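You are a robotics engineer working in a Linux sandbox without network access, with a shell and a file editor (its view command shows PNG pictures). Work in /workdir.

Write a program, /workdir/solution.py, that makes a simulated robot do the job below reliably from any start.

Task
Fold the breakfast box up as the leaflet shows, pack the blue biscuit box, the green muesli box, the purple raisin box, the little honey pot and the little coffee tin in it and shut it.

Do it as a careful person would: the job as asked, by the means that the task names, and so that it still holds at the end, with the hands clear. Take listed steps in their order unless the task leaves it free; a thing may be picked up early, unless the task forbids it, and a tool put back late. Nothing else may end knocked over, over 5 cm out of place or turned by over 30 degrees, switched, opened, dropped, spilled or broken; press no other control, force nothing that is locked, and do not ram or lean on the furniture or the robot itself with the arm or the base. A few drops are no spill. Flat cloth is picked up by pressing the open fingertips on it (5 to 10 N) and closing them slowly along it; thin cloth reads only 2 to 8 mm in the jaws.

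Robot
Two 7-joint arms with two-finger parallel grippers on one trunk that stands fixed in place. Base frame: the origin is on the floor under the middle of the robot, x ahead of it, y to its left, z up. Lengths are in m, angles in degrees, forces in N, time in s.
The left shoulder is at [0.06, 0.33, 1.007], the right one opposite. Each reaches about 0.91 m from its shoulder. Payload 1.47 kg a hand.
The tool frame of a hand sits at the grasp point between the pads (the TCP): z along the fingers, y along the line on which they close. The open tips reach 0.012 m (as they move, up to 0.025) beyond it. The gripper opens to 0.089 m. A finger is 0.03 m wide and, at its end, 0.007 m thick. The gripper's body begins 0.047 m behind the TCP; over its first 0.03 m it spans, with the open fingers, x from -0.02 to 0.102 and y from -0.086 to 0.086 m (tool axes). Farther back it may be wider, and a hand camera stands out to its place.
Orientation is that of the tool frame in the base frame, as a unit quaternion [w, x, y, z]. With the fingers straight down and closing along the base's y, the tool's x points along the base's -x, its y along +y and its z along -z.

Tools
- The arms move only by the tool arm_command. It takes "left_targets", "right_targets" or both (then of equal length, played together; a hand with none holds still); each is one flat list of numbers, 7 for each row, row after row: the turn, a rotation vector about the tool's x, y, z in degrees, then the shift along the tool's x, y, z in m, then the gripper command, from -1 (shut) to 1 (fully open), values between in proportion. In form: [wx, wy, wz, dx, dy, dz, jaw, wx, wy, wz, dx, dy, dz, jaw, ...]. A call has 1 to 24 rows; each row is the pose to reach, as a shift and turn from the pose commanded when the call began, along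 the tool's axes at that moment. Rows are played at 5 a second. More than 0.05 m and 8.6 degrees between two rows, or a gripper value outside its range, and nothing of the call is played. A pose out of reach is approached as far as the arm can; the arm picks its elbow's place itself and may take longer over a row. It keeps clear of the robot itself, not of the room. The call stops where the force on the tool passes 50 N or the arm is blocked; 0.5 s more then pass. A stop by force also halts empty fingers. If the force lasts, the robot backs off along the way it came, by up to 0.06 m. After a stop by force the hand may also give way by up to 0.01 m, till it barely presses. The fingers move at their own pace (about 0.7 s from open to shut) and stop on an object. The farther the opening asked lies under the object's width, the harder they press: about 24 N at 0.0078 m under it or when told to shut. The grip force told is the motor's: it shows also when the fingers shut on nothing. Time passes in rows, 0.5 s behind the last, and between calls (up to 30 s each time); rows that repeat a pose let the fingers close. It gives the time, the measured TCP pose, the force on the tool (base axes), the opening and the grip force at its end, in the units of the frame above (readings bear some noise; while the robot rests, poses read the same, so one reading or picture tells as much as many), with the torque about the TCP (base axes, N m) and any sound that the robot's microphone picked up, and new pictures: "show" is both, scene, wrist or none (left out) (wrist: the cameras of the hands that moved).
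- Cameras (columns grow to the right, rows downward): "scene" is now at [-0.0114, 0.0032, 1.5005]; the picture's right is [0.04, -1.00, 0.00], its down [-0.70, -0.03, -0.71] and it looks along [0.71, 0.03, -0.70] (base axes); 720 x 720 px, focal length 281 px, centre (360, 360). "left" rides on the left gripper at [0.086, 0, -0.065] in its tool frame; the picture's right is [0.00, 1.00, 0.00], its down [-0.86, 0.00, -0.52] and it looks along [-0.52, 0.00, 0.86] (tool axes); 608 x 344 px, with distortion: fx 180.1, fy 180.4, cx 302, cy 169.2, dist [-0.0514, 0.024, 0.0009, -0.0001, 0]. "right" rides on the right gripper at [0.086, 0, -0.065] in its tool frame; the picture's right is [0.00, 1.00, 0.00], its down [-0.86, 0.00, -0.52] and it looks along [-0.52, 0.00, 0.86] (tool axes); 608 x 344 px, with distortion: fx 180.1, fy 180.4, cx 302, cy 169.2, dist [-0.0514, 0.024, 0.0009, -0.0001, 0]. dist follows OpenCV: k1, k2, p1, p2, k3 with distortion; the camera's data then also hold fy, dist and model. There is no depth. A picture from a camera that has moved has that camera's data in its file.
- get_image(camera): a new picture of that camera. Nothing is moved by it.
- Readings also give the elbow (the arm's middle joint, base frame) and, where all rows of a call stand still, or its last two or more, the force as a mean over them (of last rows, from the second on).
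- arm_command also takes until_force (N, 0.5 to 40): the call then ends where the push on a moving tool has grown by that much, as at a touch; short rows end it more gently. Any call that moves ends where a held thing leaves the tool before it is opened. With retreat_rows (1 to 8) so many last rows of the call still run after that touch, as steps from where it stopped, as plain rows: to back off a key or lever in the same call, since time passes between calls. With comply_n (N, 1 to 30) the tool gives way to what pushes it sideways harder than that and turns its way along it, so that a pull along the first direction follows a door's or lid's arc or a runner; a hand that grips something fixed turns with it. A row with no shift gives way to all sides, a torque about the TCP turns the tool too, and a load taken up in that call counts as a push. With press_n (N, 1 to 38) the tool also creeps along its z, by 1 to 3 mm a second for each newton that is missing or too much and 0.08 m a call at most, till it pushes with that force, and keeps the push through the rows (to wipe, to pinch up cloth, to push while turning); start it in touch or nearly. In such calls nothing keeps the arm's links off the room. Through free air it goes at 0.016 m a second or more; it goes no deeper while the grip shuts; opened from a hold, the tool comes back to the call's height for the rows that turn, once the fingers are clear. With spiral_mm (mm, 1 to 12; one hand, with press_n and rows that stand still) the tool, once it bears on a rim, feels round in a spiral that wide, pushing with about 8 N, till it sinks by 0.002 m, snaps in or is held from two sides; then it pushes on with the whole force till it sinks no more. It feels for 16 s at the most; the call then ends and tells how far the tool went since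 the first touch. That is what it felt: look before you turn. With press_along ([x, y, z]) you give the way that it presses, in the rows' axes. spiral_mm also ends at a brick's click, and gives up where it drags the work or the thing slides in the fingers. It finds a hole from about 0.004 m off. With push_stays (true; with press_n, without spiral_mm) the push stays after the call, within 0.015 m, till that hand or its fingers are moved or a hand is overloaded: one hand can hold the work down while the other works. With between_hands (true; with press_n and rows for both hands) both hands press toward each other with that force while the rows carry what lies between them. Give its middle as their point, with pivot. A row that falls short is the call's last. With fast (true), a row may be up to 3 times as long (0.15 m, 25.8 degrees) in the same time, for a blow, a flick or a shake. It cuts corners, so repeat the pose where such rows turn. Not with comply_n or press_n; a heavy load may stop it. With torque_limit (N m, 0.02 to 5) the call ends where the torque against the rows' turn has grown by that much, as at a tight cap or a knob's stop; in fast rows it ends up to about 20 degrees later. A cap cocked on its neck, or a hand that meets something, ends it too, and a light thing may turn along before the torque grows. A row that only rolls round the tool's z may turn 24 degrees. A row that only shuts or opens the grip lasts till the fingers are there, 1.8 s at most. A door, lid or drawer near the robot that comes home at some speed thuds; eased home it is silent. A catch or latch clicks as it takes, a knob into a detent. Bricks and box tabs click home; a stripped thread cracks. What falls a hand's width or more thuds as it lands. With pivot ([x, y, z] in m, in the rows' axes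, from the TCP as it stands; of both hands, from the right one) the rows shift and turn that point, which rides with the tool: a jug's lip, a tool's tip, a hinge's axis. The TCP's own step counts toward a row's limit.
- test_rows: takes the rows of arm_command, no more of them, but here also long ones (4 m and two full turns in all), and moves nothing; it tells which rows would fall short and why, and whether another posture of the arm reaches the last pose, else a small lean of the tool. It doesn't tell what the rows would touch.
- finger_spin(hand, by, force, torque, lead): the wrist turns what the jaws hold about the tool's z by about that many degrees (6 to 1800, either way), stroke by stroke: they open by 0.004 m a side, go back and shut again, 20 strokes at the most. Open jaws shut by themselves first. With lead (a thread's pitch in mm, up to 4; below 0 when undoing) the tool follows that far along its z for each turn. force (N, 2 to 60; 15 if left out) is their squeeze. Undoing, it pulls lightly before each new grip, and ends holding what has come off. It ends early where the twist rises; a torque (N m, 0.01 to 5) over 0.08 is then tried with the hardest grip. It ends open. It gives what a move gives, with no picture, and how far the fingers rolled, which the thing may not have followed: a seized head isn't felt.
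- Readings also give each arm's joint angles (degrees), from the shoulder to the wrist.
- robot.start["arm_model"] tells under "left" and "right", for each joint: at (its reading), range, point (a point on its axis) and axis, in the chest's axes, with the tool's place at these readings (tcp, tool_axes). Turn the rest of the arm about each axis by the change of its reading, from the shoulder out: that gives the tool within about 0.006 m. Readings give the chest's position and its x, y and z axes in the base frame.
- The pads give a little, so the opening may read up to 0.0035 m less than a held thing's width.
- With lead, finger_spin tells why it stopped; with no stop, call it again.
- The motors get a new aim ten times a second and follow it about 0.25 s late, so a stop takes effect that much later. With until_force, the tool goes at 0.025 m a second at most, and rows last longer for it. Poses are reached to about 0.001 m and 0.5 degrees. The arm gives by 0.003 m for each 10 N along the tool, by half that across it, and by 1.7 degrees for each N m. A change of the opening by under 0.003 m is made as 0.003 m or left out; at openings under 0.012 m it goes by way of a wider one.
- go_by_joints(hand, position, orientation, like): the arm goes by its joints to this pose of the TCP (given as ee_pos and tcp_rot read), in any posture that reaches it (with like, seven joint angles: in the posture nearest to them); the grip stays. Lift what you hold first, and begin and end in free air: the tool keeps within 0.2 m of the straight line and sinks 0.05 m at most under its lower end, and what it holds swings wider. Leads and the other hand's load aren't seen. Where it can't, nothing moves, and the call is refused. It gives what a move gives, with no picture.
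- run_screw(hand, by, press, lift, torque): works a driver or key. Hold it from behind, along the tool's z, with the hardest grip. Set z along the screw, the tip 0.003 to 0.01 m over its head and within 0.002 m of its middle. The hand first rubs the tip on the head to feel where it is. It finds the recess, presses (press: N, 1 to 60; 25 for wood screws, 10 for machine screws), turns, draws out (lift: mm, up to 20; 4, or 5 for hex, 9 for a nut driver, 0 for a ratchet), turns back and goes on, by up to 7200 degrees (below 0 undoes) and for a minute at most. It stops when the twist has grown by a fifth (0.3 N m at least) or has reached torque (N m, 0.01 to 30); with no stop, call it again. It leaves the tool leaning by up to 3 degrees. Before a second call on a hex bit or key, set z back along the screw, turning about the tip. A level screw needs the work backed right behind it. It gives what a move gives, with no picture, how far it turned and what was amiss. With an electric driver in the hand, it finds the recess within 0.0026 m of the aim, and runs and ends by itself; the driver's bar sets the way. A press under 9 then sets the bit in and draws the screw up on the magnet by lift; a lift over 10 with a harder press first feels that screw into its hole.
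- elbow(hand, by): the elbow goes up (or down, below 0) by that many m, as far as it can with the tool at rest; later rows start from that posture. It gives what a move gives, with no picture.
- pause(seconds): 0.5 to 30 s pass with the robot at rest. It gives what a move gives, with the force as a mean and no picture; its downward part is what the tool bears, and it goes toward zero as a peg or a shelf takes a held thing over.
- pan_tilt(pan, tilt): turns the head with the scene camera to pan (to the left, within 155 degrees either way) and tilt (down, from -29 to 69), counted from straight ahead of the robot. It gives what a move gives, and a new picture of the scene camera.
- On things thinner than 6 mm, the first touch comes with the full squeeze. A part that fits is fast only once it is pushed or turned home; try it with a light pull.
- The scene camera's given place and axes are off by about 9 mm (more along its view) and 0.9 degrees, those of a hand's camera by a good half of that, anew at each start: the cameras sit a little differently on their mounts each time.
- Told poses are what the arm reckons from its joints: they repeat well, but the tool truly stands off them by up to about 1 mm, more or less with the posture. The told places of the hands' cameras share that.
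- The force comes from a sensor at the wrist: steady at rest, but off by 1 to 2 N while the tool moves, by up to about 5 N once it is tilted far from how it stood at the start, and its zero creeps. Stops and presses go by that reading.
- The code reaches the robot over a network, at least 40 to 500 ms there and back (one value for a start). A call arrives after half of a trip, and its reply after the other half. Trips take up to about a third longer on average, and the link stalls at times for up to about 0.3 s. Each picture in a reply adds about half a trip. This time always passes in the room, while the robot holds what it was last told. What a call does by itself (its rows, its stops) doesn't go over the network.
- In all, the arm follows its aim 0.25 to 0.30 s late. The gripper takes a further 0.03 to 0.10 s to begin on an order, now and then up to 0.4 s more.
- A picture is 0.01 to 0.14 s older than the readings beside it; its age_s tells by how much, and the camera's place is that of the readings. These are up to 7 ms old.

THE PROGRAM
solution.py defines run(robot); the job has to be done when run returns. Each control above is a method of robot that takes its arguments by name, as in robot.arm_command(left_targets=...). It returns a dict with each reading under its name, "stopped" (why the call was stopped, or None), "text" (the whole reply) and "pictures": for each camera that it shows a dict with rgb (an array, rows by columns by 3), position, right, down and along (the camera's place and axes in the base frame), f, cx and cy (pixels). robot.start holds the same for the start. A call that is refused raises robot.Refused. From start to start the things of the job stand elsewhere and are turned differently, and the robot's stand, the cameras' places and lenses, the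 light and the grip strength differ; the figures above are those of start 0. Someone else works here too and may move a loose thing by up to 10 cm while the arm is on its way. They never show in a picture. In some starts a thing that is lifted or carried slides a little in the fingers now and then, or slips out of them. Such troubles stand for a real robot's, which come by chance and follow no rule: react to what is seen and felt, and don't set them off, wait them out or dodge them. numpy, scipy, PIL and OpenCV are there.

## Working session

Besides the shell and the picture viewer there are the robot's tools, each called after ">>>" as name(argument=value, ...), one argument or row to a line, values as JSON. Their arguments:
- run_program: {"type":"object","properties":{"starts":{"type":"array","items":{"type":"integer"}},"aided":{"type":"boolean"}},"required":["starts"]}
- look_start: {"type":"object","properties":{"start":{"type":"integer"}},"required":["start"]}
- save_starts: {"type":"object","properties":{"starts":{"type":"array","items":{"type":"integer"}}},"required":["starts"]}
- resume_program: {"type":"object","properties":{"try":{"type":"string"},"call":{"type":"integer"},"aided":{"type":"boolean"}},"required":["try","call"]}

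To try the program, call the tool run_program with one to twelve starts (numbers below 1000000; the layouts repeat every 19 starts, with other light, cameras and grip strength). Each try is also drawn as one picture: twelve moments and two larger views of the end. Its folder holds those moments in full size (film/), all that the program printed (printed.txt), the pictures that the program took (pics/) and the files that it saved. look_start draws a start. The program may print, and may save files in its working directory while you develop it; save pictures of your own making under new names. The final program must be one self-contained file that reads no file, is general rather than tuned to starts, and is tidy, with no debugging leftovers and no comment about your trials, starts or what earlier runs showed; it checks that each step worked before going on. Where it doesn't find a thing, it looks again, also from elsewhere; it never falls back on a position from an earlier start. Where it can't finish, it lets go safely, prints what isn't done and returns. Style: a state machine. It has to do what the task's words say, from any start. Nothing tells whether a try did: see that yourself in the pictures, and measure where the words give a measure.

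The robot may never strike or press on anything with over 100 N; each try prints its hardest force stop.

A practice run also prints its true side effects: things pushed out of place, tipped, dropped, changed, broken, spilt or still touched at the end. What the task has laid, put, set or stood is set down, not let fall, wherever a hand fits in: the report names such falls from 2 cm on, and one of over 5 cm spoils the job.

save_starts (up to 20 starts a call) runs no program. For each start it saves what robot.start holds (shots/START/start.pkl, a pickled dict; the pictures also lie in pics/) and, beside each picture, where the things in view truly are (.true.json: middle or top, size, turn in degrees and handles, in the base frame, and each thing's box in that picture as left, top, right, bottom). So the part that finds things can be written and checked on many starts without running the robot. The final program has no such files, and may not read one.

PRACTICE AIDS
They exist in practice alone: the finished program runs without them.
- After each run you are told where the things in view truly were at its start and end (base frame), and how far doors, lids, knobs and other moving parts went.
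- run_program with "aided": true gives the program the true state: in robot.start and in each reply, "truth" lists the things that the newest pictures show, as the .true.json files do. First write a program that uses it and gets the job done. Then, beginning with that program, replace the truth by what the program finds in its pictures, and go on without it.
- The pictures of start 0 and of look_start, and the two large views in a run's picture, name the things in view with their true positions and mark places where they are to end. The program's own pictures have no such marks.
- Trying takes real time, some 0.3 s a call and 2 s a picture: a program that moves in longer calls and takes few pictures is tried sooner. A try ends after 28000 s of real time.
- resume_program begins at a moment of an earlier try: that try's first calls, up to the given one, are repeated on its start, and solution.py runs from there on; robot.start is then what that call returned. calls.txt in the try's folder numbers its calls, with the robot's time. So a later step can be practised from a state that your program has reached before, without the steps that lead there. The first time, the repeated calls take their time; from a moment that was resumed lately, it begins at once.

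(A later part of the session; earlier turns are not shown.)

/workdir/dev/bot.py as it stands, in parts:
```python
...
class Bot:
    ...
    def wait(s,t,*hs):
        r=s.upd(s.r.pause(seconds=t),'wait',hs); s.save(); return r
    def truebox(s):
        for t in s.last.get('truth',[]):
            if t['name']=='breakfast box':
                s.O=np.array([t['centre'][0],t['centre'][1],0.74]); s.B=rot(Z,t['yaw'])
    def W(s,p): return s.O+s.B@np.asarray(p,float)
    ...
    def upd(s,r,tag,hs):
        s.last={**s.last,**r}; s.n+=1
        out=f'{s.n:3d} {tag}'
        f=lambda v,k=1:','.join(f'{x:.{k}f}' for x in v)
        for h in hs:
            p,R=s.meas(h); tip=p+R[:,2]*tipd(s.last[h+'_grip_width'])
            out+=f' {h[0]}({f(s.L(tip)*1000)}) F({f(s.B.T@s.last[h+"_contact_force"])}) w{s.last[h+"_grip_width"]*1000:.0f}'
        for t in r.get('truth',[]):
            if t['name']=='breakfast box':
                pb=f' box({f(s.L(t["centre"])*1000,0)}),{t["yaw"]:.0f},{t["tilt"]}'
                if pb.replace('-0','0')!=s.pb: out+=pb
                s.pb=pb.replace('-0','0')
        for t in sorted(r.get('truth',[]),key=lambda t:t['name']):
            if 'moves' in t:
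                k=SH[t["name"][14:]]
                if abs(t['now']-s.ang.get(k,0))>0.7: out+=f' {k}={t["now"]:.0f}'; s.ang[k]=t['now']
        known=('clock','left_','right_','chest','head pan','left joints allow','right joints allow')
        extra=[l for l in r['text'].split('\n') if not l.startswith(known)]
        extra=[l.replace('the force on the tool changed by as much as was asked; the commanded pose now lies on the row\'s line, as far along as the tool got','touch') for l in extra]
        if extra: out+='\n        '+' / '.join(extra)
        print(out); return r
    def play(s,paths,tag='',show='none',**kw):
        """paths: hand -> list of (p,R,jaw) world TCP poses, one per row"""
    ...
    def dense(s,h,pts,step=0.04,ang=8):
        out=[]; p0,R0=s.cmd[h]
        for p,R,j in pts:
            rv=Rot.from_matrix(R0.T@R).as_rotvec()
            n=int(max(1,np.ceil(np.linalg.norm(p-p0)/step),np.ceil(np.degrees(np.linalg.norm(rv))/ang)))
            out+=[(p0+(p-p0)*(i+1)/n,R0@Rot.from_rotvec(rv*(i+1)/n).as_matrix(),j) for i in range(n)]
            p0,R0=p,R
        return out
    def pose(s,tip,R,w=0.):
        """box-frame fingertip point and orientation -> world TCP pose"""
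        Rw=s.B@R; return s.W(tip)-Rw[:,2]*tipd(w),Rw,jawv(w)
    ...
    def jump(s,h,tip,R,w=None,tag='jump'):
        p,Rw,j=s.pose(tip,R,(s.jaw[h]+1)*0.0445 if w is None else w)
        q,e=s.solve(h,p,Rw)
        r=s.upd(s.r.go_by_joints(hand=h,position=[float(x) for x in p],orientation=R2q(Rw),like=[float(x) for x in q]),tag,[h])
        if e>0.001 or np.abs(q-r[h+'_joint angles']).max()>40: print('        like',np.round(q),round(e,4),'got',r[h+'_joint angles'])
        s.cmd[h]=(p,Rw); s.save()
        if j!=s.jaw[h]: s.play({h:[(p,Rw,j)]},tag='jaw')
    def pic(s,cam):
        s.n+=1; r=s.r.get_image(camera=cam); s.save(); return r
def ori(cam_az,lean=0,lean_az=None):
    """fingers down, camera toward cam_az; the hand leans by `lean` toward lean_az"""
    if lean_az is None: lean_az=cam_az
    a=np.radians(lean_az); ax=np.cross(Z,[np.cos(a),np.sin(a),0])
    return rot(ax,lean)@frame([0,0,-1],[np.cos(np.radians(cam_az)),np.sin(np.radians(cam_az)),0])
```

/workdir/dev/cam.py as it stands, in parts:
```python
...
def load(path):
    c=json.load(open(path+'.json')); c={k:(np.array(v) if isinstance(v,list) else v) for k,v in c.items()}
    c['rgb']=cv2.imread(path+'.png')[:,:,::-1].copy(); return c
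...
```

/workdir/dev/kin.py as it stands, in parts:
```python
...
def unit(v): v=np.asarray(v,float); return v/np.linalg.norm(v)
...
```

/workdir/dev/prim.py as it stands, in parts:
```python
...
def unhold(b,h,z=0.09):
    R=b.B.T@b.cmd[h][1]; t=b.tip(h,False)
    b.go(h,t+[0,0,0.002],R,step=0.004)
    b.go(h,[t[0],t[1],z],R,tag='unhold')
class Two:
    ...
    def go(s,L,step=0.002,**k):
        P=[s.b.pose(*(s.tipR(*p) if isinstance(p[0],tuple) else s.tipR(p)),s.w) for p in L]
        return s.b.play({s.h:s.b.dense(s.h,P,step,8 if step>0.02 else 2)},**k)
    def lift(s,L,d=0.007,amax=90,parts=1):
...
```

```bash
cd /workdir; cat log.txt; ls pics start0 start0/pics v
```

```text
 71 90 r(-0.0,-78.1,80.4) F(-0.7,-1.9,-0.5) w45 box(0,0,1),-83,0 FW=91 lfE=91 rfE=91
 72 release r(-0.1,-171.4,75.2) F(0.5,0.1,-0.5) w45 FW=45 IW=1 lfE=81 rfE=80 WT=1
 73  r(33.5,-170.3,119.2) F(-0.2,-0.3,-0.5) w60
        right hand out of reach, approached as far as the arm can: row 10 (row 10: the arm would meet the robot's body; short by 0.002 m and 3.0 degrees)
 74 around r(33.3,-170.3,119.2) F(-0.2,-0.3,-0.4) w60
        right hand out of reach, approached as far as the arm can: row 1 (row 1: the arm would meet the robot's body; short by 0.014 m and 7.0 degrees)
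 75 pinch r(33.8,-168.2,116.3) F(-0.2,-0.1,-0.4) w0
        right hand out of reach, approached as far as the arm can: row 1 (row 1: the arm would meet the robot's body; short by 0.017 m and 4.0 degrees)
 76 bend(45, 25) r(33.8,-168.2,116.3) F(-0.2,-0.2,-0.4) w0
        right hand out of reach, approached as far as the arm can: row 1 (row 1: the arm would meet the robot's body; short by 0.017 m and 4.0 degrees)
 77 bend(35, 50) r(40.0,-110.6,48.7) F(0.1,0.1,-0.3) w0 box(-2,3,1),-81,0 FW=39 rS=76
 78 bend(25, 75) r(40.1,-111.0,40.9) F(0.5,0.2,-0.2) w0 FW=35
 79 bend(15, 100) r(39.4,-110.1,31.7) F(0.5,0.3,0.2) w0 FW=30
 80 bend(10, 115) r(39.8,-109.3,26.5) F(0.5,0.1,0.9) w0 FW=25
 82 wait
 83 back r(40.1,-104.2,52.2) F(0.6,-0.2,-0.3) w0 FW=34
 84 open r(39.6,-94.4,109.4) F(0.2,-0.1,-0.6) w50
pics:

start0:
pics

start0/pics:
000_left.json
000_left.png
000_right.json
000_right.png
000_scene.json
000_scene.png

v:
a.png
b.png
mont0.png
mont1.png
```

View /workdir/runs/015_start9/film.png

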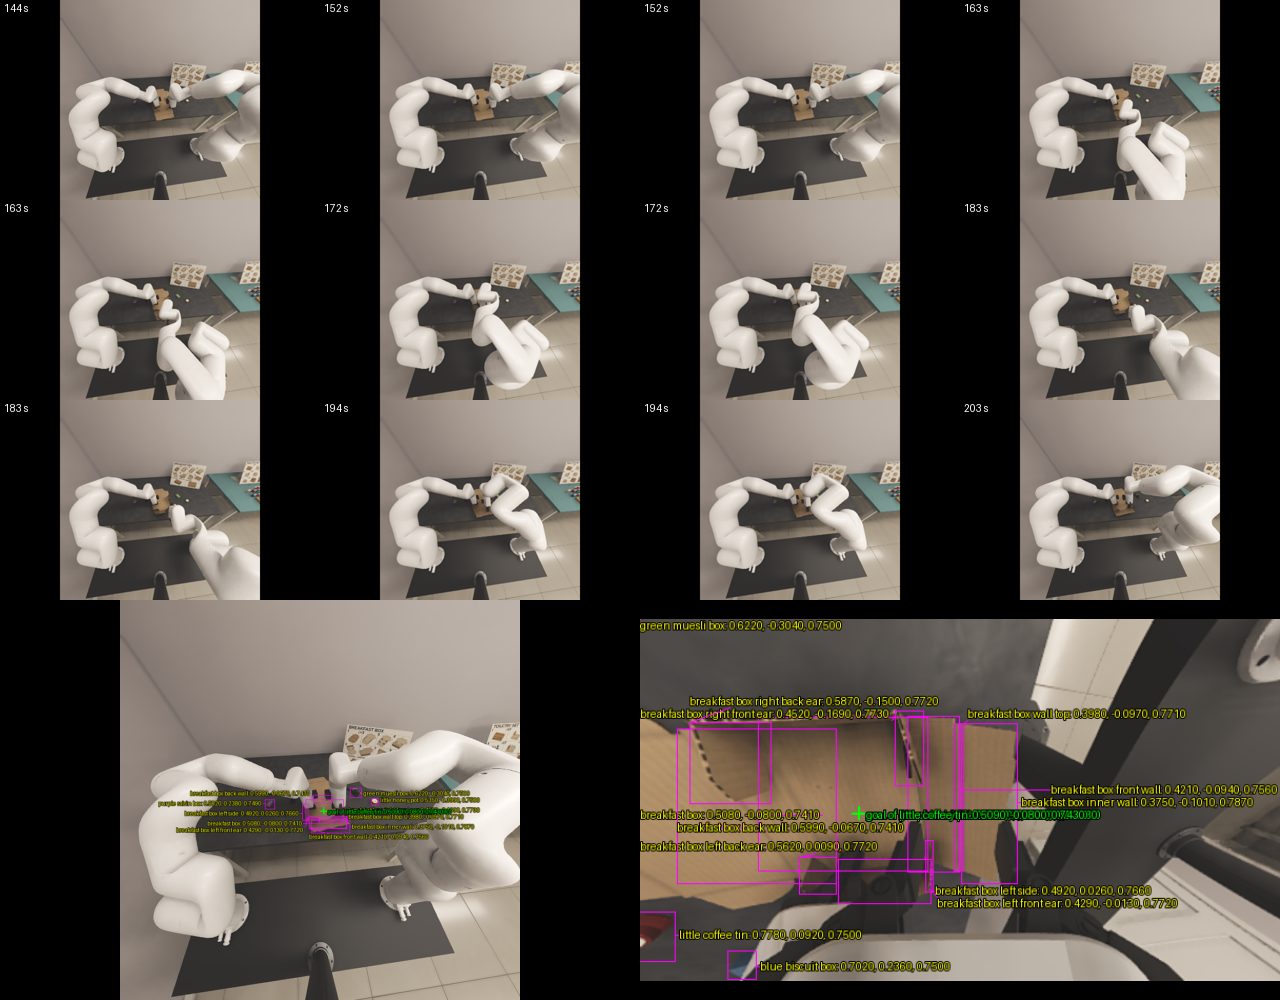

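View /workdir/v/mont0.png

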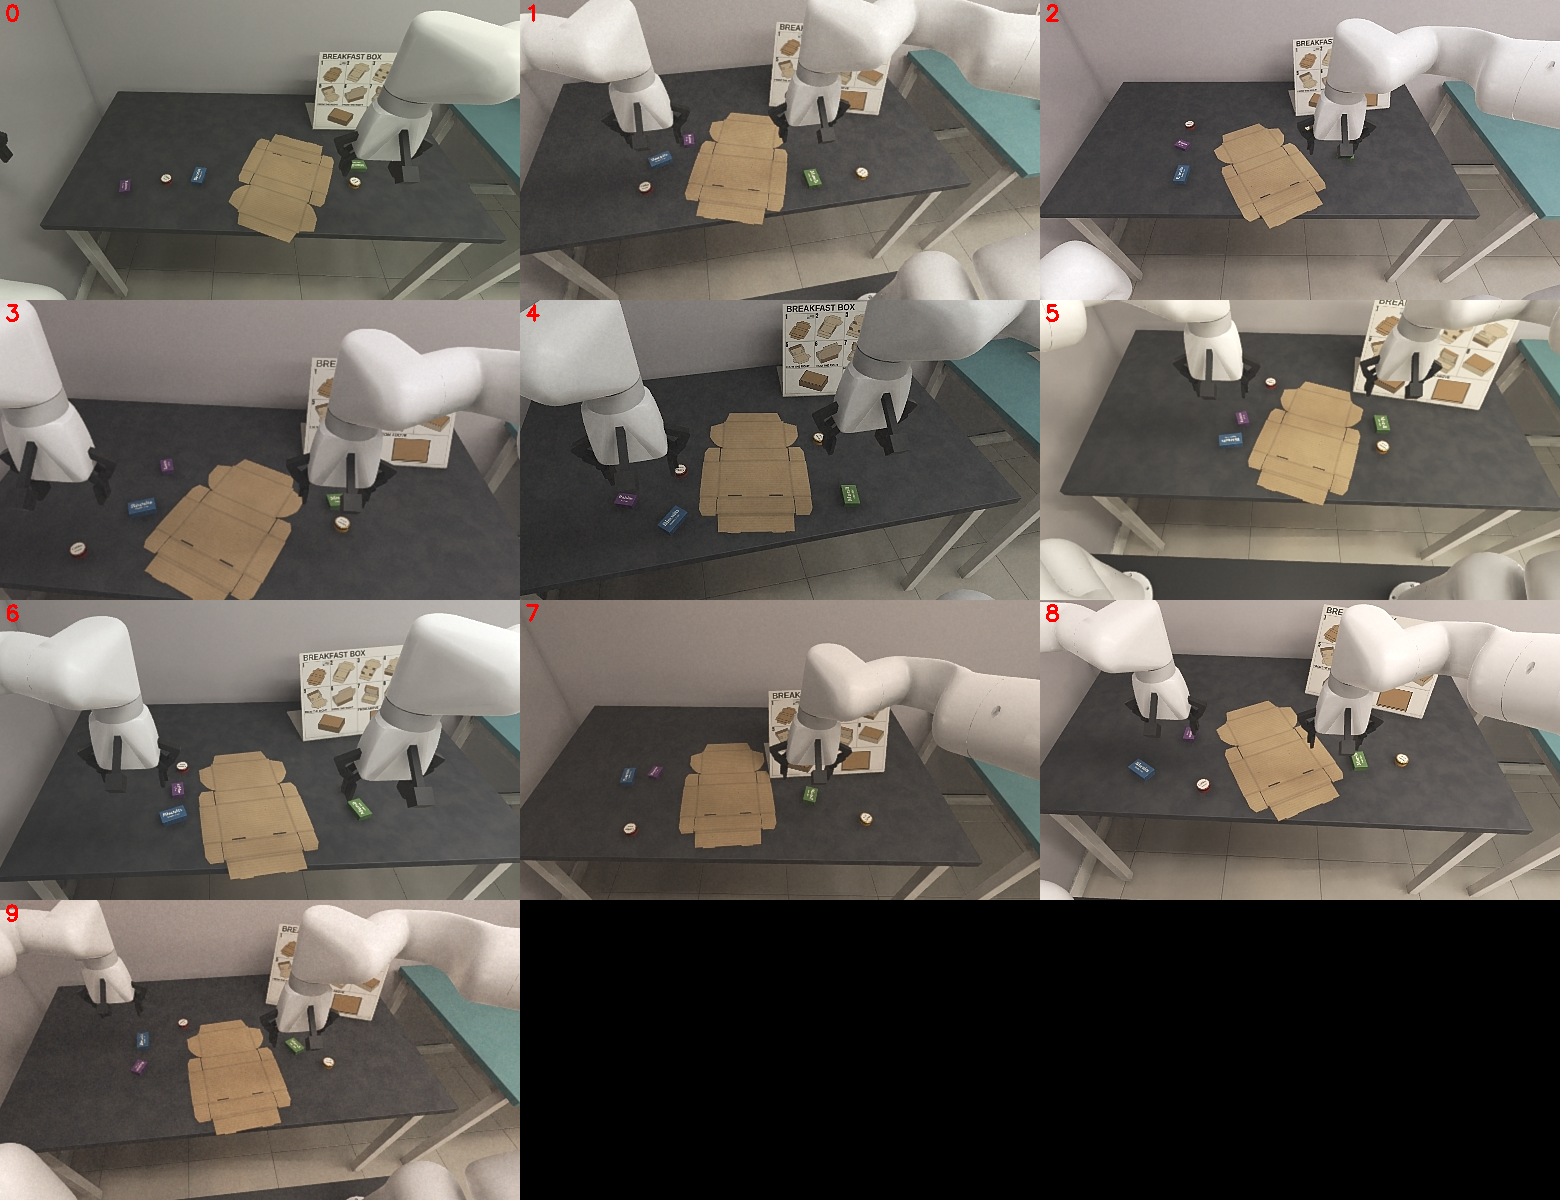

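```bash
cd /workdir; cat > dev/lay.py <<'E'
import json,pickle,numpy as np
for s in range(19):
    T={}
    for c in ('scene','left','right'):
        for t in json.load(open(f'shots/{s}/pics/000_{c}.true.json'))['things']: T[t['name']]=t
    o=f'{s:2d} '
    for n,k in (('breakfast box','B'),('blue biscuit box','bl'),('purple raisin box','pu'),('little coffee tin','co'),('green muesli box','gr'),('little honey pot','ho')):
        t=T.get(n); o+=f'{k}({t["centre"][0]:.2f},{t["centre"][1]:.2f}' + (f',{t["yaw"]:.0f}) ' if k=='B' else ') ') if t else k+'? '
    print(o,[n for n in T if 'breakfast' not in n and 'box' not in n and 'little' not in n])
E
python3 dev/lay.py; ls runs/002_start11/pics | head -30; nproc; free -g
```

```text
 0 B(0.69,-0.18,69) bl(0.64,0.13) pu(0.58,0.37) co(0.61,0.24) gr(0.70,-0.43) ho(0.62,-0.40)  []
 1 B(0.54,-0.08,-108) bl(0.63,0.17) pu(0.70,0.08) co(0.52,0.21) gr(0.47,-0.30) ho(0.46,-0.46)  []
 2 B(0.58,0.00,-63) bl(0.58,0.32) pu(0.73,0.34) co(0.84,0.34) gr(0.68,-0.27) ho(0.82,-0.13)  []
 3 B(0.55,0.09,-115) bl(0.62,0.30) pu(0.78,0.27) co(0.47,0.42) gr(0.69,-0.22) ho(0.61,-0.22)  []
 4 B(0.59,-0.15,-101) bl(0.49,0.08) pu(0.57,0.20) co(0.65,0.05) gr(0.47,-0.39) ho(0.69,-0.38)  []
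 5 B(0.50,-0.10,-108) bl(0.52,0.14) pu(0.60,0.11) co(0.77,0.02) gr(0.60,-0.34) ho(0.51,-0.33)  []
 6 B(0.58,-0.10,-84) bl(0.59,0.13) pu(0.69,0.13) co(0.79,0.12) gr(0.59,-0.40) ho(0.67,-0.39)  []
 7 B(0.59,0.08,-86) bl(0.68,0.44) pu(0.70,0.35) co(0.46,0.36) gr(0.60,-0.20) ho(0.51,-0.35)  []
 8 B(0.57,-0.03,-63) bl(0.52,0.39) pu(0.67,0.27) co(0.47,0.20) gr(0.58,-0.26) ho(0.59,-0.39)  []
 9 B(0.50,-0.08,-84) bl(0.70,0.24) pu(0.58,0.24) co(0.78,0.09) gr(0.62,-0.30) ho(0.54,-0.40)  []
10 B(0.60,-0.03,-82) bl(0.60,0.20) pu(0.81,0.20) co(0.60,0.28) gr(0.59,-0.29) ho(0.72,-0.30)  []
11 B(0.59,0.03,-98) bl(0.50,0.31) pu(0.71,0.21) co(0.64,0.35) gr(0.77,-0.32) ho(0.79,-0.40)  []
12 B(0.56,-0.07,-105) bl(0.47,0.26) pu(0.50,0.17) co(0.61,0.18) gr(0.79,-0.33) ho(0.63,-0.49)  []
13 B(0.63,-0.19,2) bl(0.55,0.18) pu(0.68,0.22) co(0.56,0.36) gr(0.76,-0.48) ho(0.55,-0.43)  []
14 B(0.55,-0.00,-119) bl(0.48,0.44) pu(0.66,0.21) co(0.67,0.37) gr(0.61,-0.37) ho(0.58,-0.23)  []
15 B(0.53,-0.18,-106) bl(0.61,0.14) pu(0.44,0.13) co(0.64,0.03) gr(0.67,-0.46) ho(0.50,-0.41)  []
16 B(0.55,0.07,-106) bl(0.52,0.35) pu(0.64,0.41) co(0.72,0.25) gr(0.72,-0.30) ho(0.53,-0.22)  []
17 B(0.59,-0.03,-114) bl(0.45,0.24) pu(0.69,0.33) co(0.54,0.20) gr(0.38,-0.17) ho(0.46,-0.19)  []
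18 B(0.60,-0.20,153) bl(0.63,0.07) pu(0.72,0.04) co(0.42,0.04) gr(0.72,-0.53) ho(0.41,-0.49)  []
000_left.json
000_left.png
000_right.json
000_right.png
000_scene.json
000_scene.png
003_right.json
003_right.png
003_scene.json
003_scene.png
004_right.json
004_right.png
005_right.json
005_right.png
008_right.json
008_right.png
009_right.json
009_right.png
010_right.json
010_right.png
2
               total        used        free      shared  buff/cache   available
Mem:               3           0           3           0           0           3
Swap:              0           0           0
```

View /workdir/v/mont1.png

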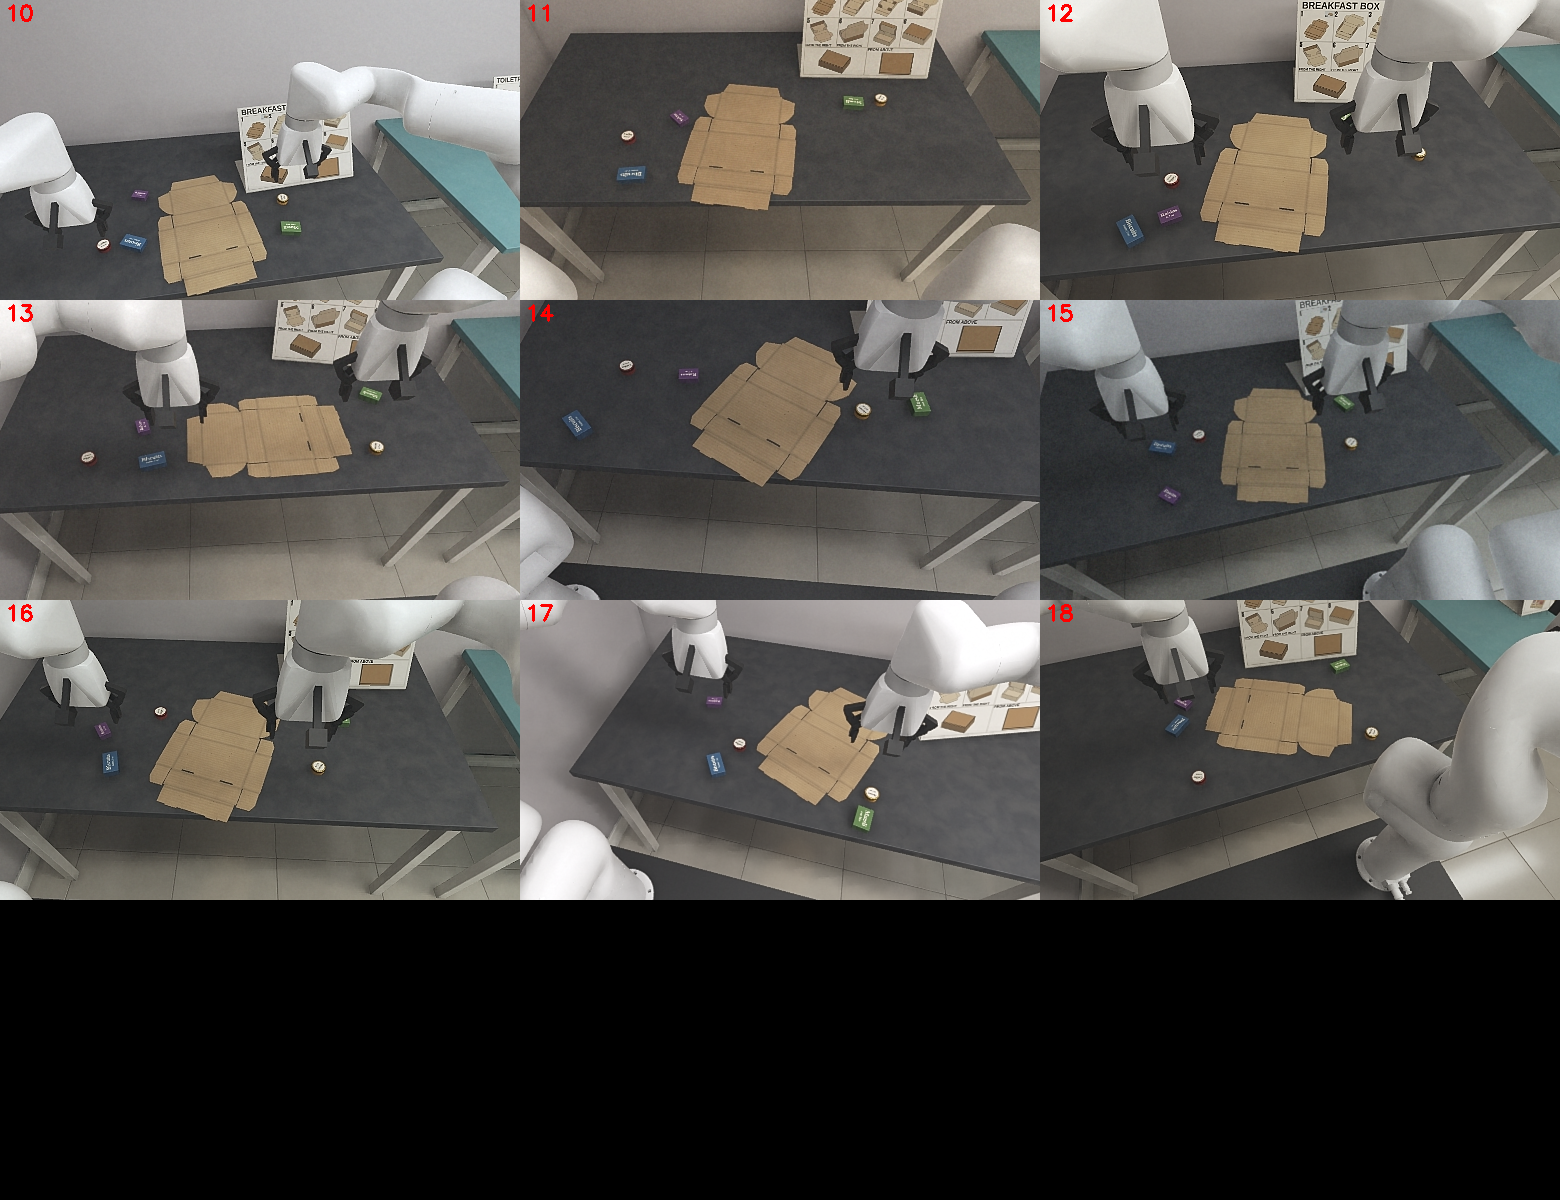

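```bash
cd /workdir; cat runs/013_start9/solution.py; echo; cat runs/012_start9/solution.py; python3 - <<'E'
import pickle,numpy as np
st=pickle.load(open('/workdir/runs/013_start9/states.pkl','rb'))
for k in (54,70):
    cmd,jaw,O,B,ang,last=pickle.loads(st[k]); print(k,{h:(B.T@(cmd[h][0]-O)).round(3) for h in cmd},jaw,ang,last['left_joint angles'],last['right_joint angles'])
E
```

```text
import sys; sys.path.insert(0,'/workdir/dev'); sys.dont_write_bytecode=True
from prim import *
def run(robot):
    b=Bot(robot,('012_start9',54))
    unhold(b,'left',0.02)
    t=b.tip('left'); R=ori(170,15)
    b.go('left',[-0.05,0.028,0.02],R)
    b.go('left',[-0.05,0.028,0.0026+low(R)+0.003],R)
    rad=b.B.T@unit((b.W([0,0,0])-b.kin['left'].pt[0])*[1,1,0])
    b.go('left',np.array([-0.05,0.028,0.0026+low(R)])-20*(0.00038*rad+0.0007*Z),R,step=0.004,tag='hold')
    T=Two(b,'right',(0.0,-0.0666),-90,w=0.045)
    b.go('right',[0.05,-0.2,0.1],ori(-90),w=0.045)
    T.lift(0.1045,d=0.007,amax=80,parts=6)
    for y,z in ((0.01,0.085),(0.0,0.080),(-0.01,0.075),(-0.02,0.068),(-0.03,0.062),(-0.038,0.056),(-0.038,0.048),(-0.034,0.04)):
        T.go([(y,z)],0.004,tag=f'roll',show='wrist' if z in (0.056,0.04) else 'none')
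        if z in (0.056,0.04): b.pic('left')
    T.go([(-0.034,0.12)],0.006,tag='up')
    b.pic('left')

import sys; sys.path.insert(0,'/workdir/dev'); sys.dont_write_bytecode=True
from prim import *
def run(robot):
    b=Bot(robot)
    b.jump('left',[-0.15,0,0.2],ori(180,12),0)
    b.jump('right',[0.2,0,0.2],ori(0),0.089)
    hold(b,'left',(-0.03,0),ori(180,12))
    side(b,'right',1)
    unhold(b,'left')
    b.go('left',[-0.18,0,0.09],ori(180),w=0.089)
    hold(b,'right',(0.03,0),ori(0,12))
    side(b,'left',-1)
    ear(b,'left',-1,-1)
    ear(b,'left',-1,1)
    unhold(b,'right')
    b.go('right',[0.15,0,0.09],ori(0))
    hold(b,'left',(-0.04,0),ori(180,12))
    ear(b,'right',1,1)
    ear(b,'right',1,-1)
    b.pic('scene');b.pic('left');b.pic('right')
54 {'left': array([-0.049, -0.004,  0.018]), 'right': array([ 0.07 , -0.094,  0.098])} {'left': -1.0, 'right': -1.0} {'rS': 78.6, 'rbE': 80.2, 'rfE': 79.6, 'lS': 78.3, 'lbE': 81.6, 'lfE': 81.0} [21.1, 31.5, 17.8, 114.5, -1.1, 26.2, 132.5] [31.0, -2.7, -5.5, 143.6, -0.4, 39.0, 109.6]
70 {'left': array([-0.062,  0.024,  0.016]), 'right': array([-0.   , -0.082,  0.103])} {'left': -1.0, 'right': 0.011235955056179803} {'rS': 78.6, 'rbE': 80.2, 'rfE': 88.0, 'lS': 77.2, 'lbE': 81.6, 'lfE': 88.1, 'FW': 84.5, 'IW': 4.7, 'WT': 5.7} [13.5, 34.7, 21.9, 110.6, 1.3, 28.5, 115.9] [-65.2, -64.8, 85.8, 129.0, 67.5, 77.6, 161.1]
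```

```bash
cd /workdir; cat > solution.py <<'E'
import sys; sys.path.insert(0,'/workdir/dev'); sys.dont_write_bytecode=True
from prim import *
def run(robot):
    b=Bot(robot,('012_start9',54)); b.truebox()
    unhold(b,'left')
    R=ori(90)
    b.jump('left',[-0.106,0.028,0.1],R,0.04)
    b.go('left',[[-0.106,0.028,0.012]],R,w=0.04)
    b.go('left',[[-0.1015,0.028,0.008]],R,w=0.02)
    b.go('left',[[-0.1015,0.028,0.006]]*5,R,w=0.0,tag='pinch')
    rad=b.B.T@unit((b.W([-0.1,0,0])-b.kin['left'].pt[0])*[1,1,0])
    b.go('left',np.array([-0.1015,0.028,0.0026])-10*(0.00033*rad+0.0007*Z),R,step=0.004,tag='hold')
    T=Two(b,'right',(0.0,-0.0666),-90,w=0.045,cam=-1)
    b.jump('right',[0.0,-0.17,0.1],ori(90),0.045)
    T.lift(0.1045,d=0.007,amax=80,parts=3)
    for y,z in ((0.01,0.09),(0.0,0.09),(-0.01,0.088),(-0.02,0.082),(-0.03,0.074),(-0.038,0.064),(-0.04,0.056),(-0.04,0.048)):
        T.go([(y,z)],0.004,tag=f'roll')
    b.pic('left')
    b.wait(3)
    T.go([(-0.034,0.08),(0.0,0.11),(0.05,0.12)],0.006,tag='up')
    b.pic('left')
E
```

```text
(no output)
```

>>> resume_program(
  try="012_start9",
  call=54,
  aided=true,
)

```text
start 9: the program ran to its end; ended at 199 s after 27 calls; force stops 0; side effects: brekkie left side is still touched; picture: runs/016_start9/film.png
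truly, at the start (base frame, m): breakfast box middle [0.5, -0.082, 0.741], turned -84.0 degrees; blue biscuit box middle [0.702, 0.236, 0.75], turned 6.0 degrees; breakfast box inside top [0.501, -0.081, 0.743], turned -84.0 degrees; green muesli box middle [0.622, -0.304, 0.75], turned -153.0 degrees; purple raisin box middle [0.582, 0.238, 0.749], turned 155.0 degrees; little honey pot middle [0.535, -0.399, 0.75], turned 70.0 degrees; little coffee tin middle [0.778, 0.092, 0.75], turned -45.0 degrees; breakfast box right front ear middle [0.42, -0.217, 0.741], turned to -0.0 degrees (shut 90.0, open 0.0); breakfast box right side middle [0.512, -0.208, 0.741], turned to 0.0 degrees (shut 90.0, open 0.0); breakfast box front wall middle [0.408, -0.091, 0.741], turned to -0.0 degrees (shut 90.0, open 0.0); breakfast box wall top middle [0.38, -0.094, 0.741], turned to -0.0 degrees (shut 90.0, open 0.0); breakfast box left back ear middle [0.578, 0.053, 0.741], turned to 0.0 degrees (shut 90.0, open 0.0); breakfast box inner wall middle [0.352, -0.096, 0.741], turned to -0.0 degrees (shut 90.0, open 0.0); breakfast box left lid wing middle [0.669, 0.051, 0.741], turned to 0.0 degrees (shut 90.0, open 0.0); breakfast box left side middle [0.487, 0.044, 0.741], turned to 0.0 degrees (shut 90.0, open 0.0); breakfast box right back ear middle [0.603, -0.198, 0.741], turned to 0.0 degrees (shut 90.0, open 0.0)
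truly, at the end (base frame, m): breakfast box middle [0.505, -0.083, 0.741], turned -83.0 degrees; blue biscuit box middle [0.702, 0.236, 0.75], turned 6.0 degrees; breakfast box inside top [0.507, -0.083, 0.743], turned -83.0 degrees; green muesli box middle [0.622, -0.304, 0.75], turned -153.0 degrees; purple raisin box middle [0.582, 0.238, 0.749], turned 155.0 degrees; little honey pot middle [0.535, -0.399, 0.75], turned 70.0 degrees; breakfast box left side middle [0.494, 0.018, 0.767], turned to 89.5 degrees (shut 90.0, open 0.0); breakfast box left back ear middle [0.564, -0.002, 0.767], turned to 81.5 degrees (shut 90.0, open 0.0); breakfast box inner wall middle [0.413, -0.094, 0.812], turned to 1.4 degrees (shut 90.0, open 0.0); breakfast box left front ear middle [0.433, -0.019, 0.767], turned to 86.9 degrees (shut 90.0, open 0.0); breakfast box wall top middle [0.409, -0.094, 0.784], turned to 45.7 degrees (shut 90.0, open 0.0); breakfast box back wall middle [0.596, -0.073, 0.742], turned to 0.2 degrees (shut 90.0, open 0.0); breakfast box front wall middle [0.424, -0.093, 0.761], turned to 51.7 degrees (shut 90.0, open 0.0); breakfast box right front ear middle [0.446, -0.167, 0.771], turned to 80.3 degrees (shut 90.0, open 0.0); breakfast box left lid wing middle [0.672, 0.052, 0.742], turned to 0.0 degrees (shut 90.0, open 0.0); breakfast box lid middle [0.682, -0.063, 0.742], turned to -0.1 degrees (shut 90.0, open 0.0)
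truly, parts that move: breakfast box right front ear turns from 90 (shut) to 0 (open) degrees: -0 at the start, -0 to 101.6 on the way, 80.3 at the end; breakfast box right side turns from 90 (shut) to 0 (open) degrees: 0 at the start, 0 to 88 on the way, 88 at the end; breakfast box front wall turns from 90 (shut) to 0 (open) degrees: -0 at the start, -0 to 90.7 on the way, 51.7 at the end; breakfast box wall top turns from 90 (shut) to 0 (open) degrees: -0 at the start, -0 to 82.3 on the way, 45.7 at the end; breakfast box left back ear turns from 90 (shut) to 0 (open) degrees: 0 at the start, 0 to 81.5 on the way, 81.5 at the end; breakfast box inner wall turns from 90 (shut) to 0 (open) degrees: -0 at the start, -0 to 12.8 on the way, 1.4 at the end; breakfast box left lid wing turns from 90 (shut) to 0 (open) degrees: 0 at the start, 0 to 0 on the way, 0 at the end; breakfast box left side turns from 90 (shut) to 0 (open) degrees: 0 at the start, 0 to 90 on the way, 89.5 at the end
```

```bash
cd /workdir; cat log.txt
```

```text
 55  l(-41.9,-1.4,6.5) F(-0.1,0.0,-0.2) w0 box(0,0,1),-84,0
 56 unhold l(-41.2,-0.9,89.6) F(-0.2,-0.2,-0.2) w0
 57 jump l(-105.3,28.5,99.5) F(-0.0,-0.1,0.0) w0
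 58 jaw l(-105.3,28.5,99.8) F(0.1,-0.1,0.0) w40
 59  l(-105.8,28.5,11.6) F(0.2,0.1,0.3) w40
 60  l(-101.5,28.5,7.5) F(-0.2,-0.2,0.2) w20
 61 pinch l(-101.2,28.6,7.2) F(-0.4,-0.5,3.3) w3 lS=90
 62 hold l(-101.2,28.7,7.1) F(-3.2,-3.3,19.8) w3
 63 jump r(-0.1,-170.4,98.6) F(0.2,0.3,-0.5) w0
 64 jaw r(-0.3,-170.6,100.0) F(0.3,0.2,-0.4) w45
 65  r(2.8,-196.5,8.1) F(0.3,-0.0,-0.1) w45
 66 catch r(-1.9,-185.9,1.6) F(0.4,-5.4,-0.7) w44 box(0,4,1),-83,0 FW=1
 67 arc29 r(0.5,-171.4,42.9) F(0.7,-4.4,-0.4) w45 box(1,5,1),-83,0 FW=16 IW=9 WT=11
 68 arc56 r(-0.3,-140.3,81.2) F(0.9,-4.2,2.0) w45 FW=43 IW=10 lfE=86 lS=89 WT=11
 69 arc80 r(-0.6,-99.7,92.3) F(-0.4,-1.5,-0.9) w45 FW=70 IW=8 lfE=88 rfE=84 WT=9
 70 roll r(0.0,-91.8,90.5) F(-0.3,-1.9,0.5) w45 FW=76 IW=7 rfE=86 WT=8
 71 roll r(0.1,-82.0,90.4) F(-0.6,-1.7,-0.1) w45 FW=83 IW=6 lfE=89 rfE=88 WT=7
 72 roll r(-0.1,-71.9,88.5) F(0.1,-1.7,0.8) w45 FW=90 rfE=90
 73 roll r(-0.8,-62.4,83.9) F(0.5,-4.0,4.2) w45 IW=12 lfE=91 rfE=93 rS=77 WT=16
 74 roll r(-0.9,-51.6,76.6) F(0.6,-3.6,4.7) w45 FW=91 lfE=92 rfE=97 rS=78 WT=36
 75 roll r(-0.8,-44.2,65.6) F(0.2,-3.3,3.9) w45 rfE=101 rS=82 WT=58
 76 roll r(-0.7,-41.8,58.9) F(-0.3,-3.1,4.5) w45 rS=85 WT=69
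 77 roll r(-0.5,-40.7,54.0) F(0.5,-4.2,10.2) w46 IW=9 rfE=100 rS=88 WT=81
 79 wait IW=7 WT=82
 80 up r(-0.0,-131.9,120.5) F(0.3,0.1,-0.3) w45 box(0,4,1),-83,0 FW=52 IW=1 lfE=87 rfE=80 WT=46
```

```bash
cd /workdir; cat > solution.py <<'E'
import sys; sys.path.insert(0,'/workdir/dev'); sys.dont_write_bytecode=True
from prim import *
def run(robot):
    b=Bot(robot,('016_start9',81)); b.truebox()
    R=ori(0); X=0.02
    def P(yi,z,w): return b.pose([X,yi-w/2,z],R,w)
    def go(L,step=0.006,**k): return b.play({'right':b.dense('right',[P(*p) for p in L],step)},**k)
    b.jump('right',[X,-0.15,0.12],R,0.04)
    go([(-0.125,0.08,0.04)],0.03)
    go([(-0.045,0.08,0.04)],0.01,tag='push')
    go([(-0.033,0.065,0.04),(-0.030,0.054,0.04)],tag='down')
    for yi,z in ((-0.030,0.046),(-0.031,0.038),(-0.034,0.030),(-0.039,0.024),(-0.045,0.02),(-0.051,0.018),(-0.056,0.018),(-0.062,0.018)):
        go([(yi,z,yi+0.069)]*2,0.004,tag=f'{yi} {z}')
    b.pic('left')
    go([(-0.05,0.018,0.03)]*3+[(-0.05,0.1,0.03)],0.03,tag='open',show='wrist')
    b.pic('left')
E
```

```text
(no output)
```

>>> resume_program(
  try="016_start9",
  call=81,
  aided=true,
)

```text
start 9: the program ran to its end; ended at 226 s after 16 calls; force stops 0; side effects: brekkie left side is still touched; picture: runs/017_start9/film.png
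truly, at the start (base frame, m): breakfast box middle [0.5, -0.082, 0.741], turned -84.0 degrees; blue biscuit box middle [0.702, 0.236, 0.75], turned 6.0 degrees; breakfast box inside top [0.501, -0.081, 0.743], turned -84.0 degrees; green muesli box middle [0.622, -0.304, 0.75], turned -153.0 degrees; purple raisin box middle [0.582, 0.238, 0.749], turned 155.0 degrees; little honey pot middle [0.535, -0.399, 0.75], turned 70.0 degrees; little coffee tin middle [0.778, 0.092, 0.75], turned -45.0 degrees; breakfast box right front ear middle [0.42, -0.217, 0.741], turned to -0.0 degrees (shut 90.0, open 0.0); breakfast box right side middle [0.512, -0.208, 0.741], turned to 0.0 degrees (shut 90.0, open 0.0); breakfast box front wall middle [0.408, -0.091, 0.741], turned to -0.0 degrees (shut 90.0, open 0.0); breakfast box wall top middle [0.38, -0.094, 0.741], turned to -0.0 degrees (shut 90.0, open 0.0); breakfast box left back ear middle [0.578, 0.053, 0.741], turned to 0.0 degrees (shut 90.0, open 0.0); breakfast box inner wall middle [0.352, -0.096, 0.741], turned to -0.0 degrees (shut 90.0, open 0.0); breakfast box left lid wing middle [0.669, 0.051, 0.741], turned to 0.0 degrees (shut 90.0, open 0.0); breakfast box left side middle [0.487, 0.044, 0.741], turned to 0.0 degrees (shut 90.0, open 0.0); breakfast box right back ear middle [0.603, -0.198, 0.741], turned to 0.0 degrees (shut 90.0, open 0.0)
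truly, at the end (base frame, m): breakfast box middle [0.505, -0.083, 0.742], turned -83.0 degrees; blue biscuit box middle [0.702, 0.236, 0.75], turned 6.0 degrees; breakfast box inside top [0.506, -0.083, 0.743], turned -83.0 degrees; green muesli box middle [0.622, -0.304, 0.75], turned -153.0 degrees; purple raisin box middle [0.582, 0.238, 0.749], turned 155.0 degrees; little honey pot middle [0.535, -0.399, 0.75], turned 70.0 degrees; little coffee tin middle [0.778, 0.092, 0.75], turned -45.0 degrees; breakfast box left side middle [0.493, 0.018, 0.767], turned to 89.7 degrees (shut 90.0, open 0.0); breakfast box left back ear middle [0.563, -0.002, 0.767], turned to 81.4 degrees (shut 90.0, open 0.0); breakfast box inner wall middle [0.43, -0.092, 0.802], turned to 35.1 degrees (shut 90.0, open 0.0); breakfast box wall top middle [0.409, -0.094, 0.784], turned to 56.6 degrees (shut 90.0, open 0.0); breakfast box left front ear middle [0.432, -0.019, 0.767], turned to 87.1 degrees (shut 90.0, open 0.0); breakfast box front wall middle [0.423, -0.093, 0.761], turned to 51.8 degrees (shut 90.0, open 0.0); breakfast box right front ear middle [0.446, -0.167, 0.771], turned to 80.4 degrees (shut 90.0, open 0.0); breakfast box back wall middle [0.596, -0.073, 0.742], turned to -0.1 degrees (shut 90.0, open 0.0); breakfast box right side middle [0.517, -0.188, 0.766], turned to 81.0 degrees (shut 90.0, open 0.0)
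truly, parts that move: breakfast box right front ear turns from 90 (shut) to 0 (open) degrees: -0 at the start, -0 to 102.7 on the way, 80.4 at the end; breakfast box right side turns from 90 (shut) to 0 (open) degrees: 0 at the start, 0 to 90.5 on the way, 81 at the end; breakfast box front wall turns from 90 (shut) to 0 (open) degrees: -0 at the start, -0 to 90.7 on the way, 51.8 at the end; breakfast box wall top turns from 90 (shut) to 0 (open) degrees: -0 at the start, -0 to 98.1 on the way, 56.6 at the end; breakfast box left back ear turns from 90 (shut) to 0 (open) degrees: 0 at the start, 0 to 81.5 on the way, 81.4 at the end; breakfast box inner wall turns from 90 (shut) to 0 (open) degrees: -0 at the start, -0 to 64.6 on the way, 35.1 at the end; breakfast box left lid wing turns from 90 (shut) to 0 (open) degrees: 0 at the start, 0 to 0.1 on the way, 0.1 at the end; breakfast box left side turns from 90 (shut) to 0 (open) degrees: 0 at the start, 0 to 90 on the way, 89.7 at the end
```

```bash
cd /workdir; cat log.txt
```

```text
 82 jump r(20.1,-150.2,120.8) F(0.3,0.1,-0.2) w45 box(0,0,1),-83,0
 83 jaw r(20.0,-150.4,120.3) F(0.3,-0.0,-0.2) w40
 84  r(20.6,-144.9,80.4) F(0.3,0.1,-0.1) w40 box(0,0,1),-84,0
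 85 push r(20.5,-65.0,80.3) F(-0.1,-1.2,0.4) w40 FW=84 IW=2 lfE=89 rfE=92 rS=79 WT=54
 86 down r(20.5,-49.2,56.4) F(1.2,-0.3,3.1) w40 FW=90 IW=8 rfE=103 rS=87 WT=78
 87 -0.03 0.046 r(20.4,-48.8,48.4) F(1.1,-0.3,3.6) w40 lfE=90 rfE=98 rS=90 WT=88
 88 -0.031 0.038 r(20.4,-49.7,40.8) F(1.2,-3.2,6.5) w38 IW=13 rfE=94 rS=90 WT=96
 89 -0.034 0.03 r(19.9,-51.0,35.1) F(0.4,-1.6,3.0) w35 box(0,0,1),-83,0 IW=22 lS=90 rfE=92 WT=98
        stopped in row 3 (right hand): the held thing left the tool; the commanded pose is now the measured one
 90 -0.039 0.024 r(19.7,-52.9,28.1) F(0.7,-1.1,2.0) w30 box(0,1,2),-83,0 IW=38 rfE=90
        stopped in row 4 (right hand): the held thing left the tool; the commanded pose is now the measured one
 91 -0.045 0.02 r(19.8,-56.3,22.1) F(0.1,-0.1,2.3) w26 box(0,0,2),-84,0 IW=52 WT=97
        stopped in row 4 (right hand): the held thing left the tool; the commanded pose is now the measured one
 92 -0.051 0.018 r(19.8,-57.8,22.1) F(1.0,-0.2,5.4) w20 box(-1,1,1),-83,0 FW=89 IW=62
 93 -0.056 0.018 r(20.0,-59.5,22.0) F(1.2,1.2,7.0) w20 box(0,0,1),-83,0 IW=64 WT=96
 94 -0.062 0.018 r(19.5,-61.5,22.0) F(0.9,3.4,4.4) w20 box(-0,-2,1),-84,0
 96 open r(20.2,-65.0,101.1) F(0.1,-0.0,-0.4) w30 box(0,0,2),-83,0 FW=52 IW=35 lfE=87 rfE=80 rS=81 WT=57
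```

```bash
cd /workdir; ls runs/017_start9/pics; cat > dev/view.py <<'E'
import sys,cv2,numpy as np
ims=[cv2.imread(p) for p in sys.argv[2:]]
k=float(sys.argv[1])
ims=[cv2.resize(i,None,fx=k,fy=k,interpolation=cv2.INTER_CUBIC) for i in ims]
W=max(i.shape[1] for i in ims); H=max(i.shape[0] for i in ims)
ims=[cv2.copyMakeBorder(i,0,H-i.shape[0],0,W-i.shape[1],0) for i in ims]
c=max(1,min(len(ims),1900//W))
while len(ims)%c: ims.append(ims[0]*0)
cv2.imwrite('/workdir/v/a.png',np.vstack([np.hstack(ims[i:i+c]) for i in range(0,len(ims),c)]))
E
python3 dev/view.py 1.5 runs/017_start9/pics/*left.png runs/017_start9/pics/*right.png
```

```text
108_left.json
108_left.png
124_left.json
124_left.png
125_right.json
125_right.png
126_left.json
126_left.png
```

View /workdir/v/a.png

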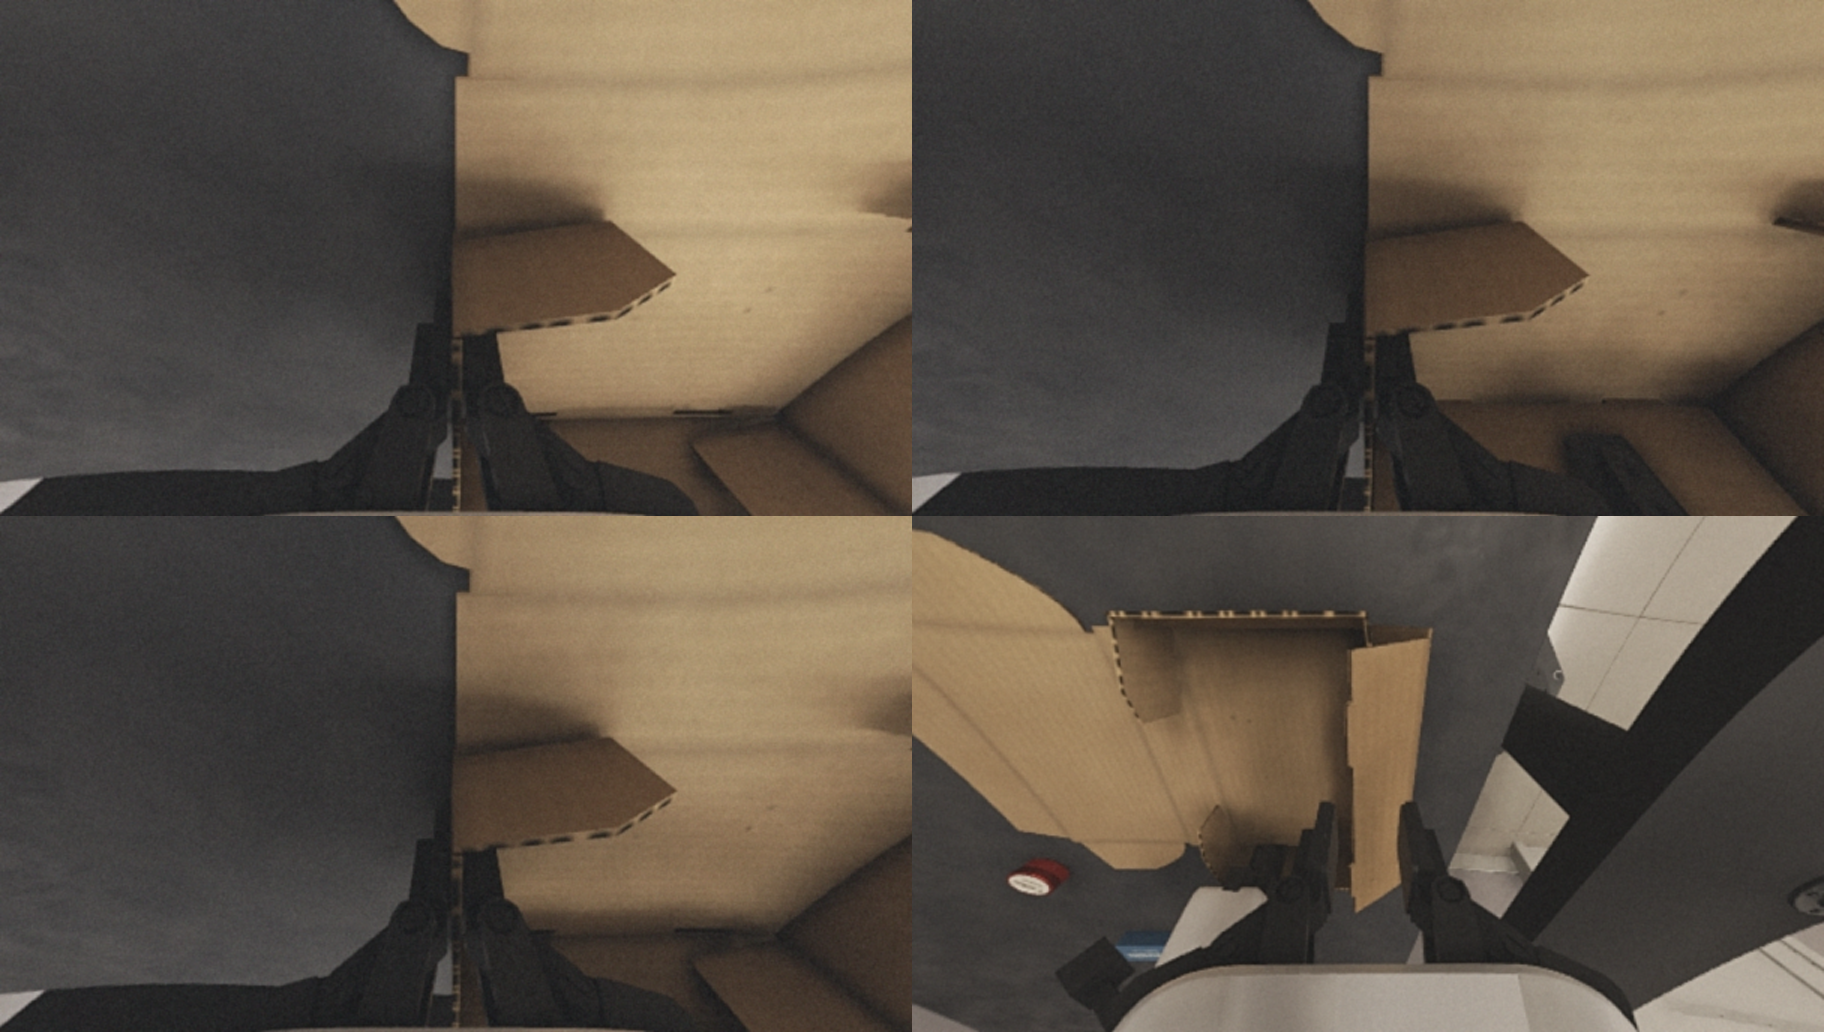

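```bash
cd /workdir; sed -i 's/ w{s.last\[h+"_grip_width"\]\*1000:.0f}/ w{s.last[h+"_grip_width"]*1000:.1f}g{s.last[h+"_grip_force"]:.0f}/' dev/bot.py; cat > solution.py <<'E'
import sys; sys.path.insert(0,'/workdir/dev'); sys.dont_write_bytecode=True
from prim import *
def run(robot):
    b=Bot(robot,('017_start9',91)); b.truebox()
    R=ori(0); X=0.02
    def P(yi,z,w): return b.pose([X,yi-w/2,z],R,w)
    def go(L,step=0.006,**k): return b.play({'right':b.dense('right',[P(*p) for p in L],step)},**k)
    for yi,z in ((-0.042,0.014),(-0.042,0.007)):
        go([(yi,z,yi+0.068)]*2,0.004,tag=f'{yi} {z}')
    for yi,w in ((-0.045,0.02),(-0.050,0.012),(-0.055,0.006),(-0.06,0.0),(-0.063,0.0)):
        go([(yi,0.007,w)]*4,0.004,tag=f'{yi} {w}')
    b.pic('left')
    go([(-0.05,0.01,0.03)]*3+[(-0.05,0.1,0.03)],0.03,tag='open',show='wrist')
    b.pic('left')
E
```

```text
(no output)
```

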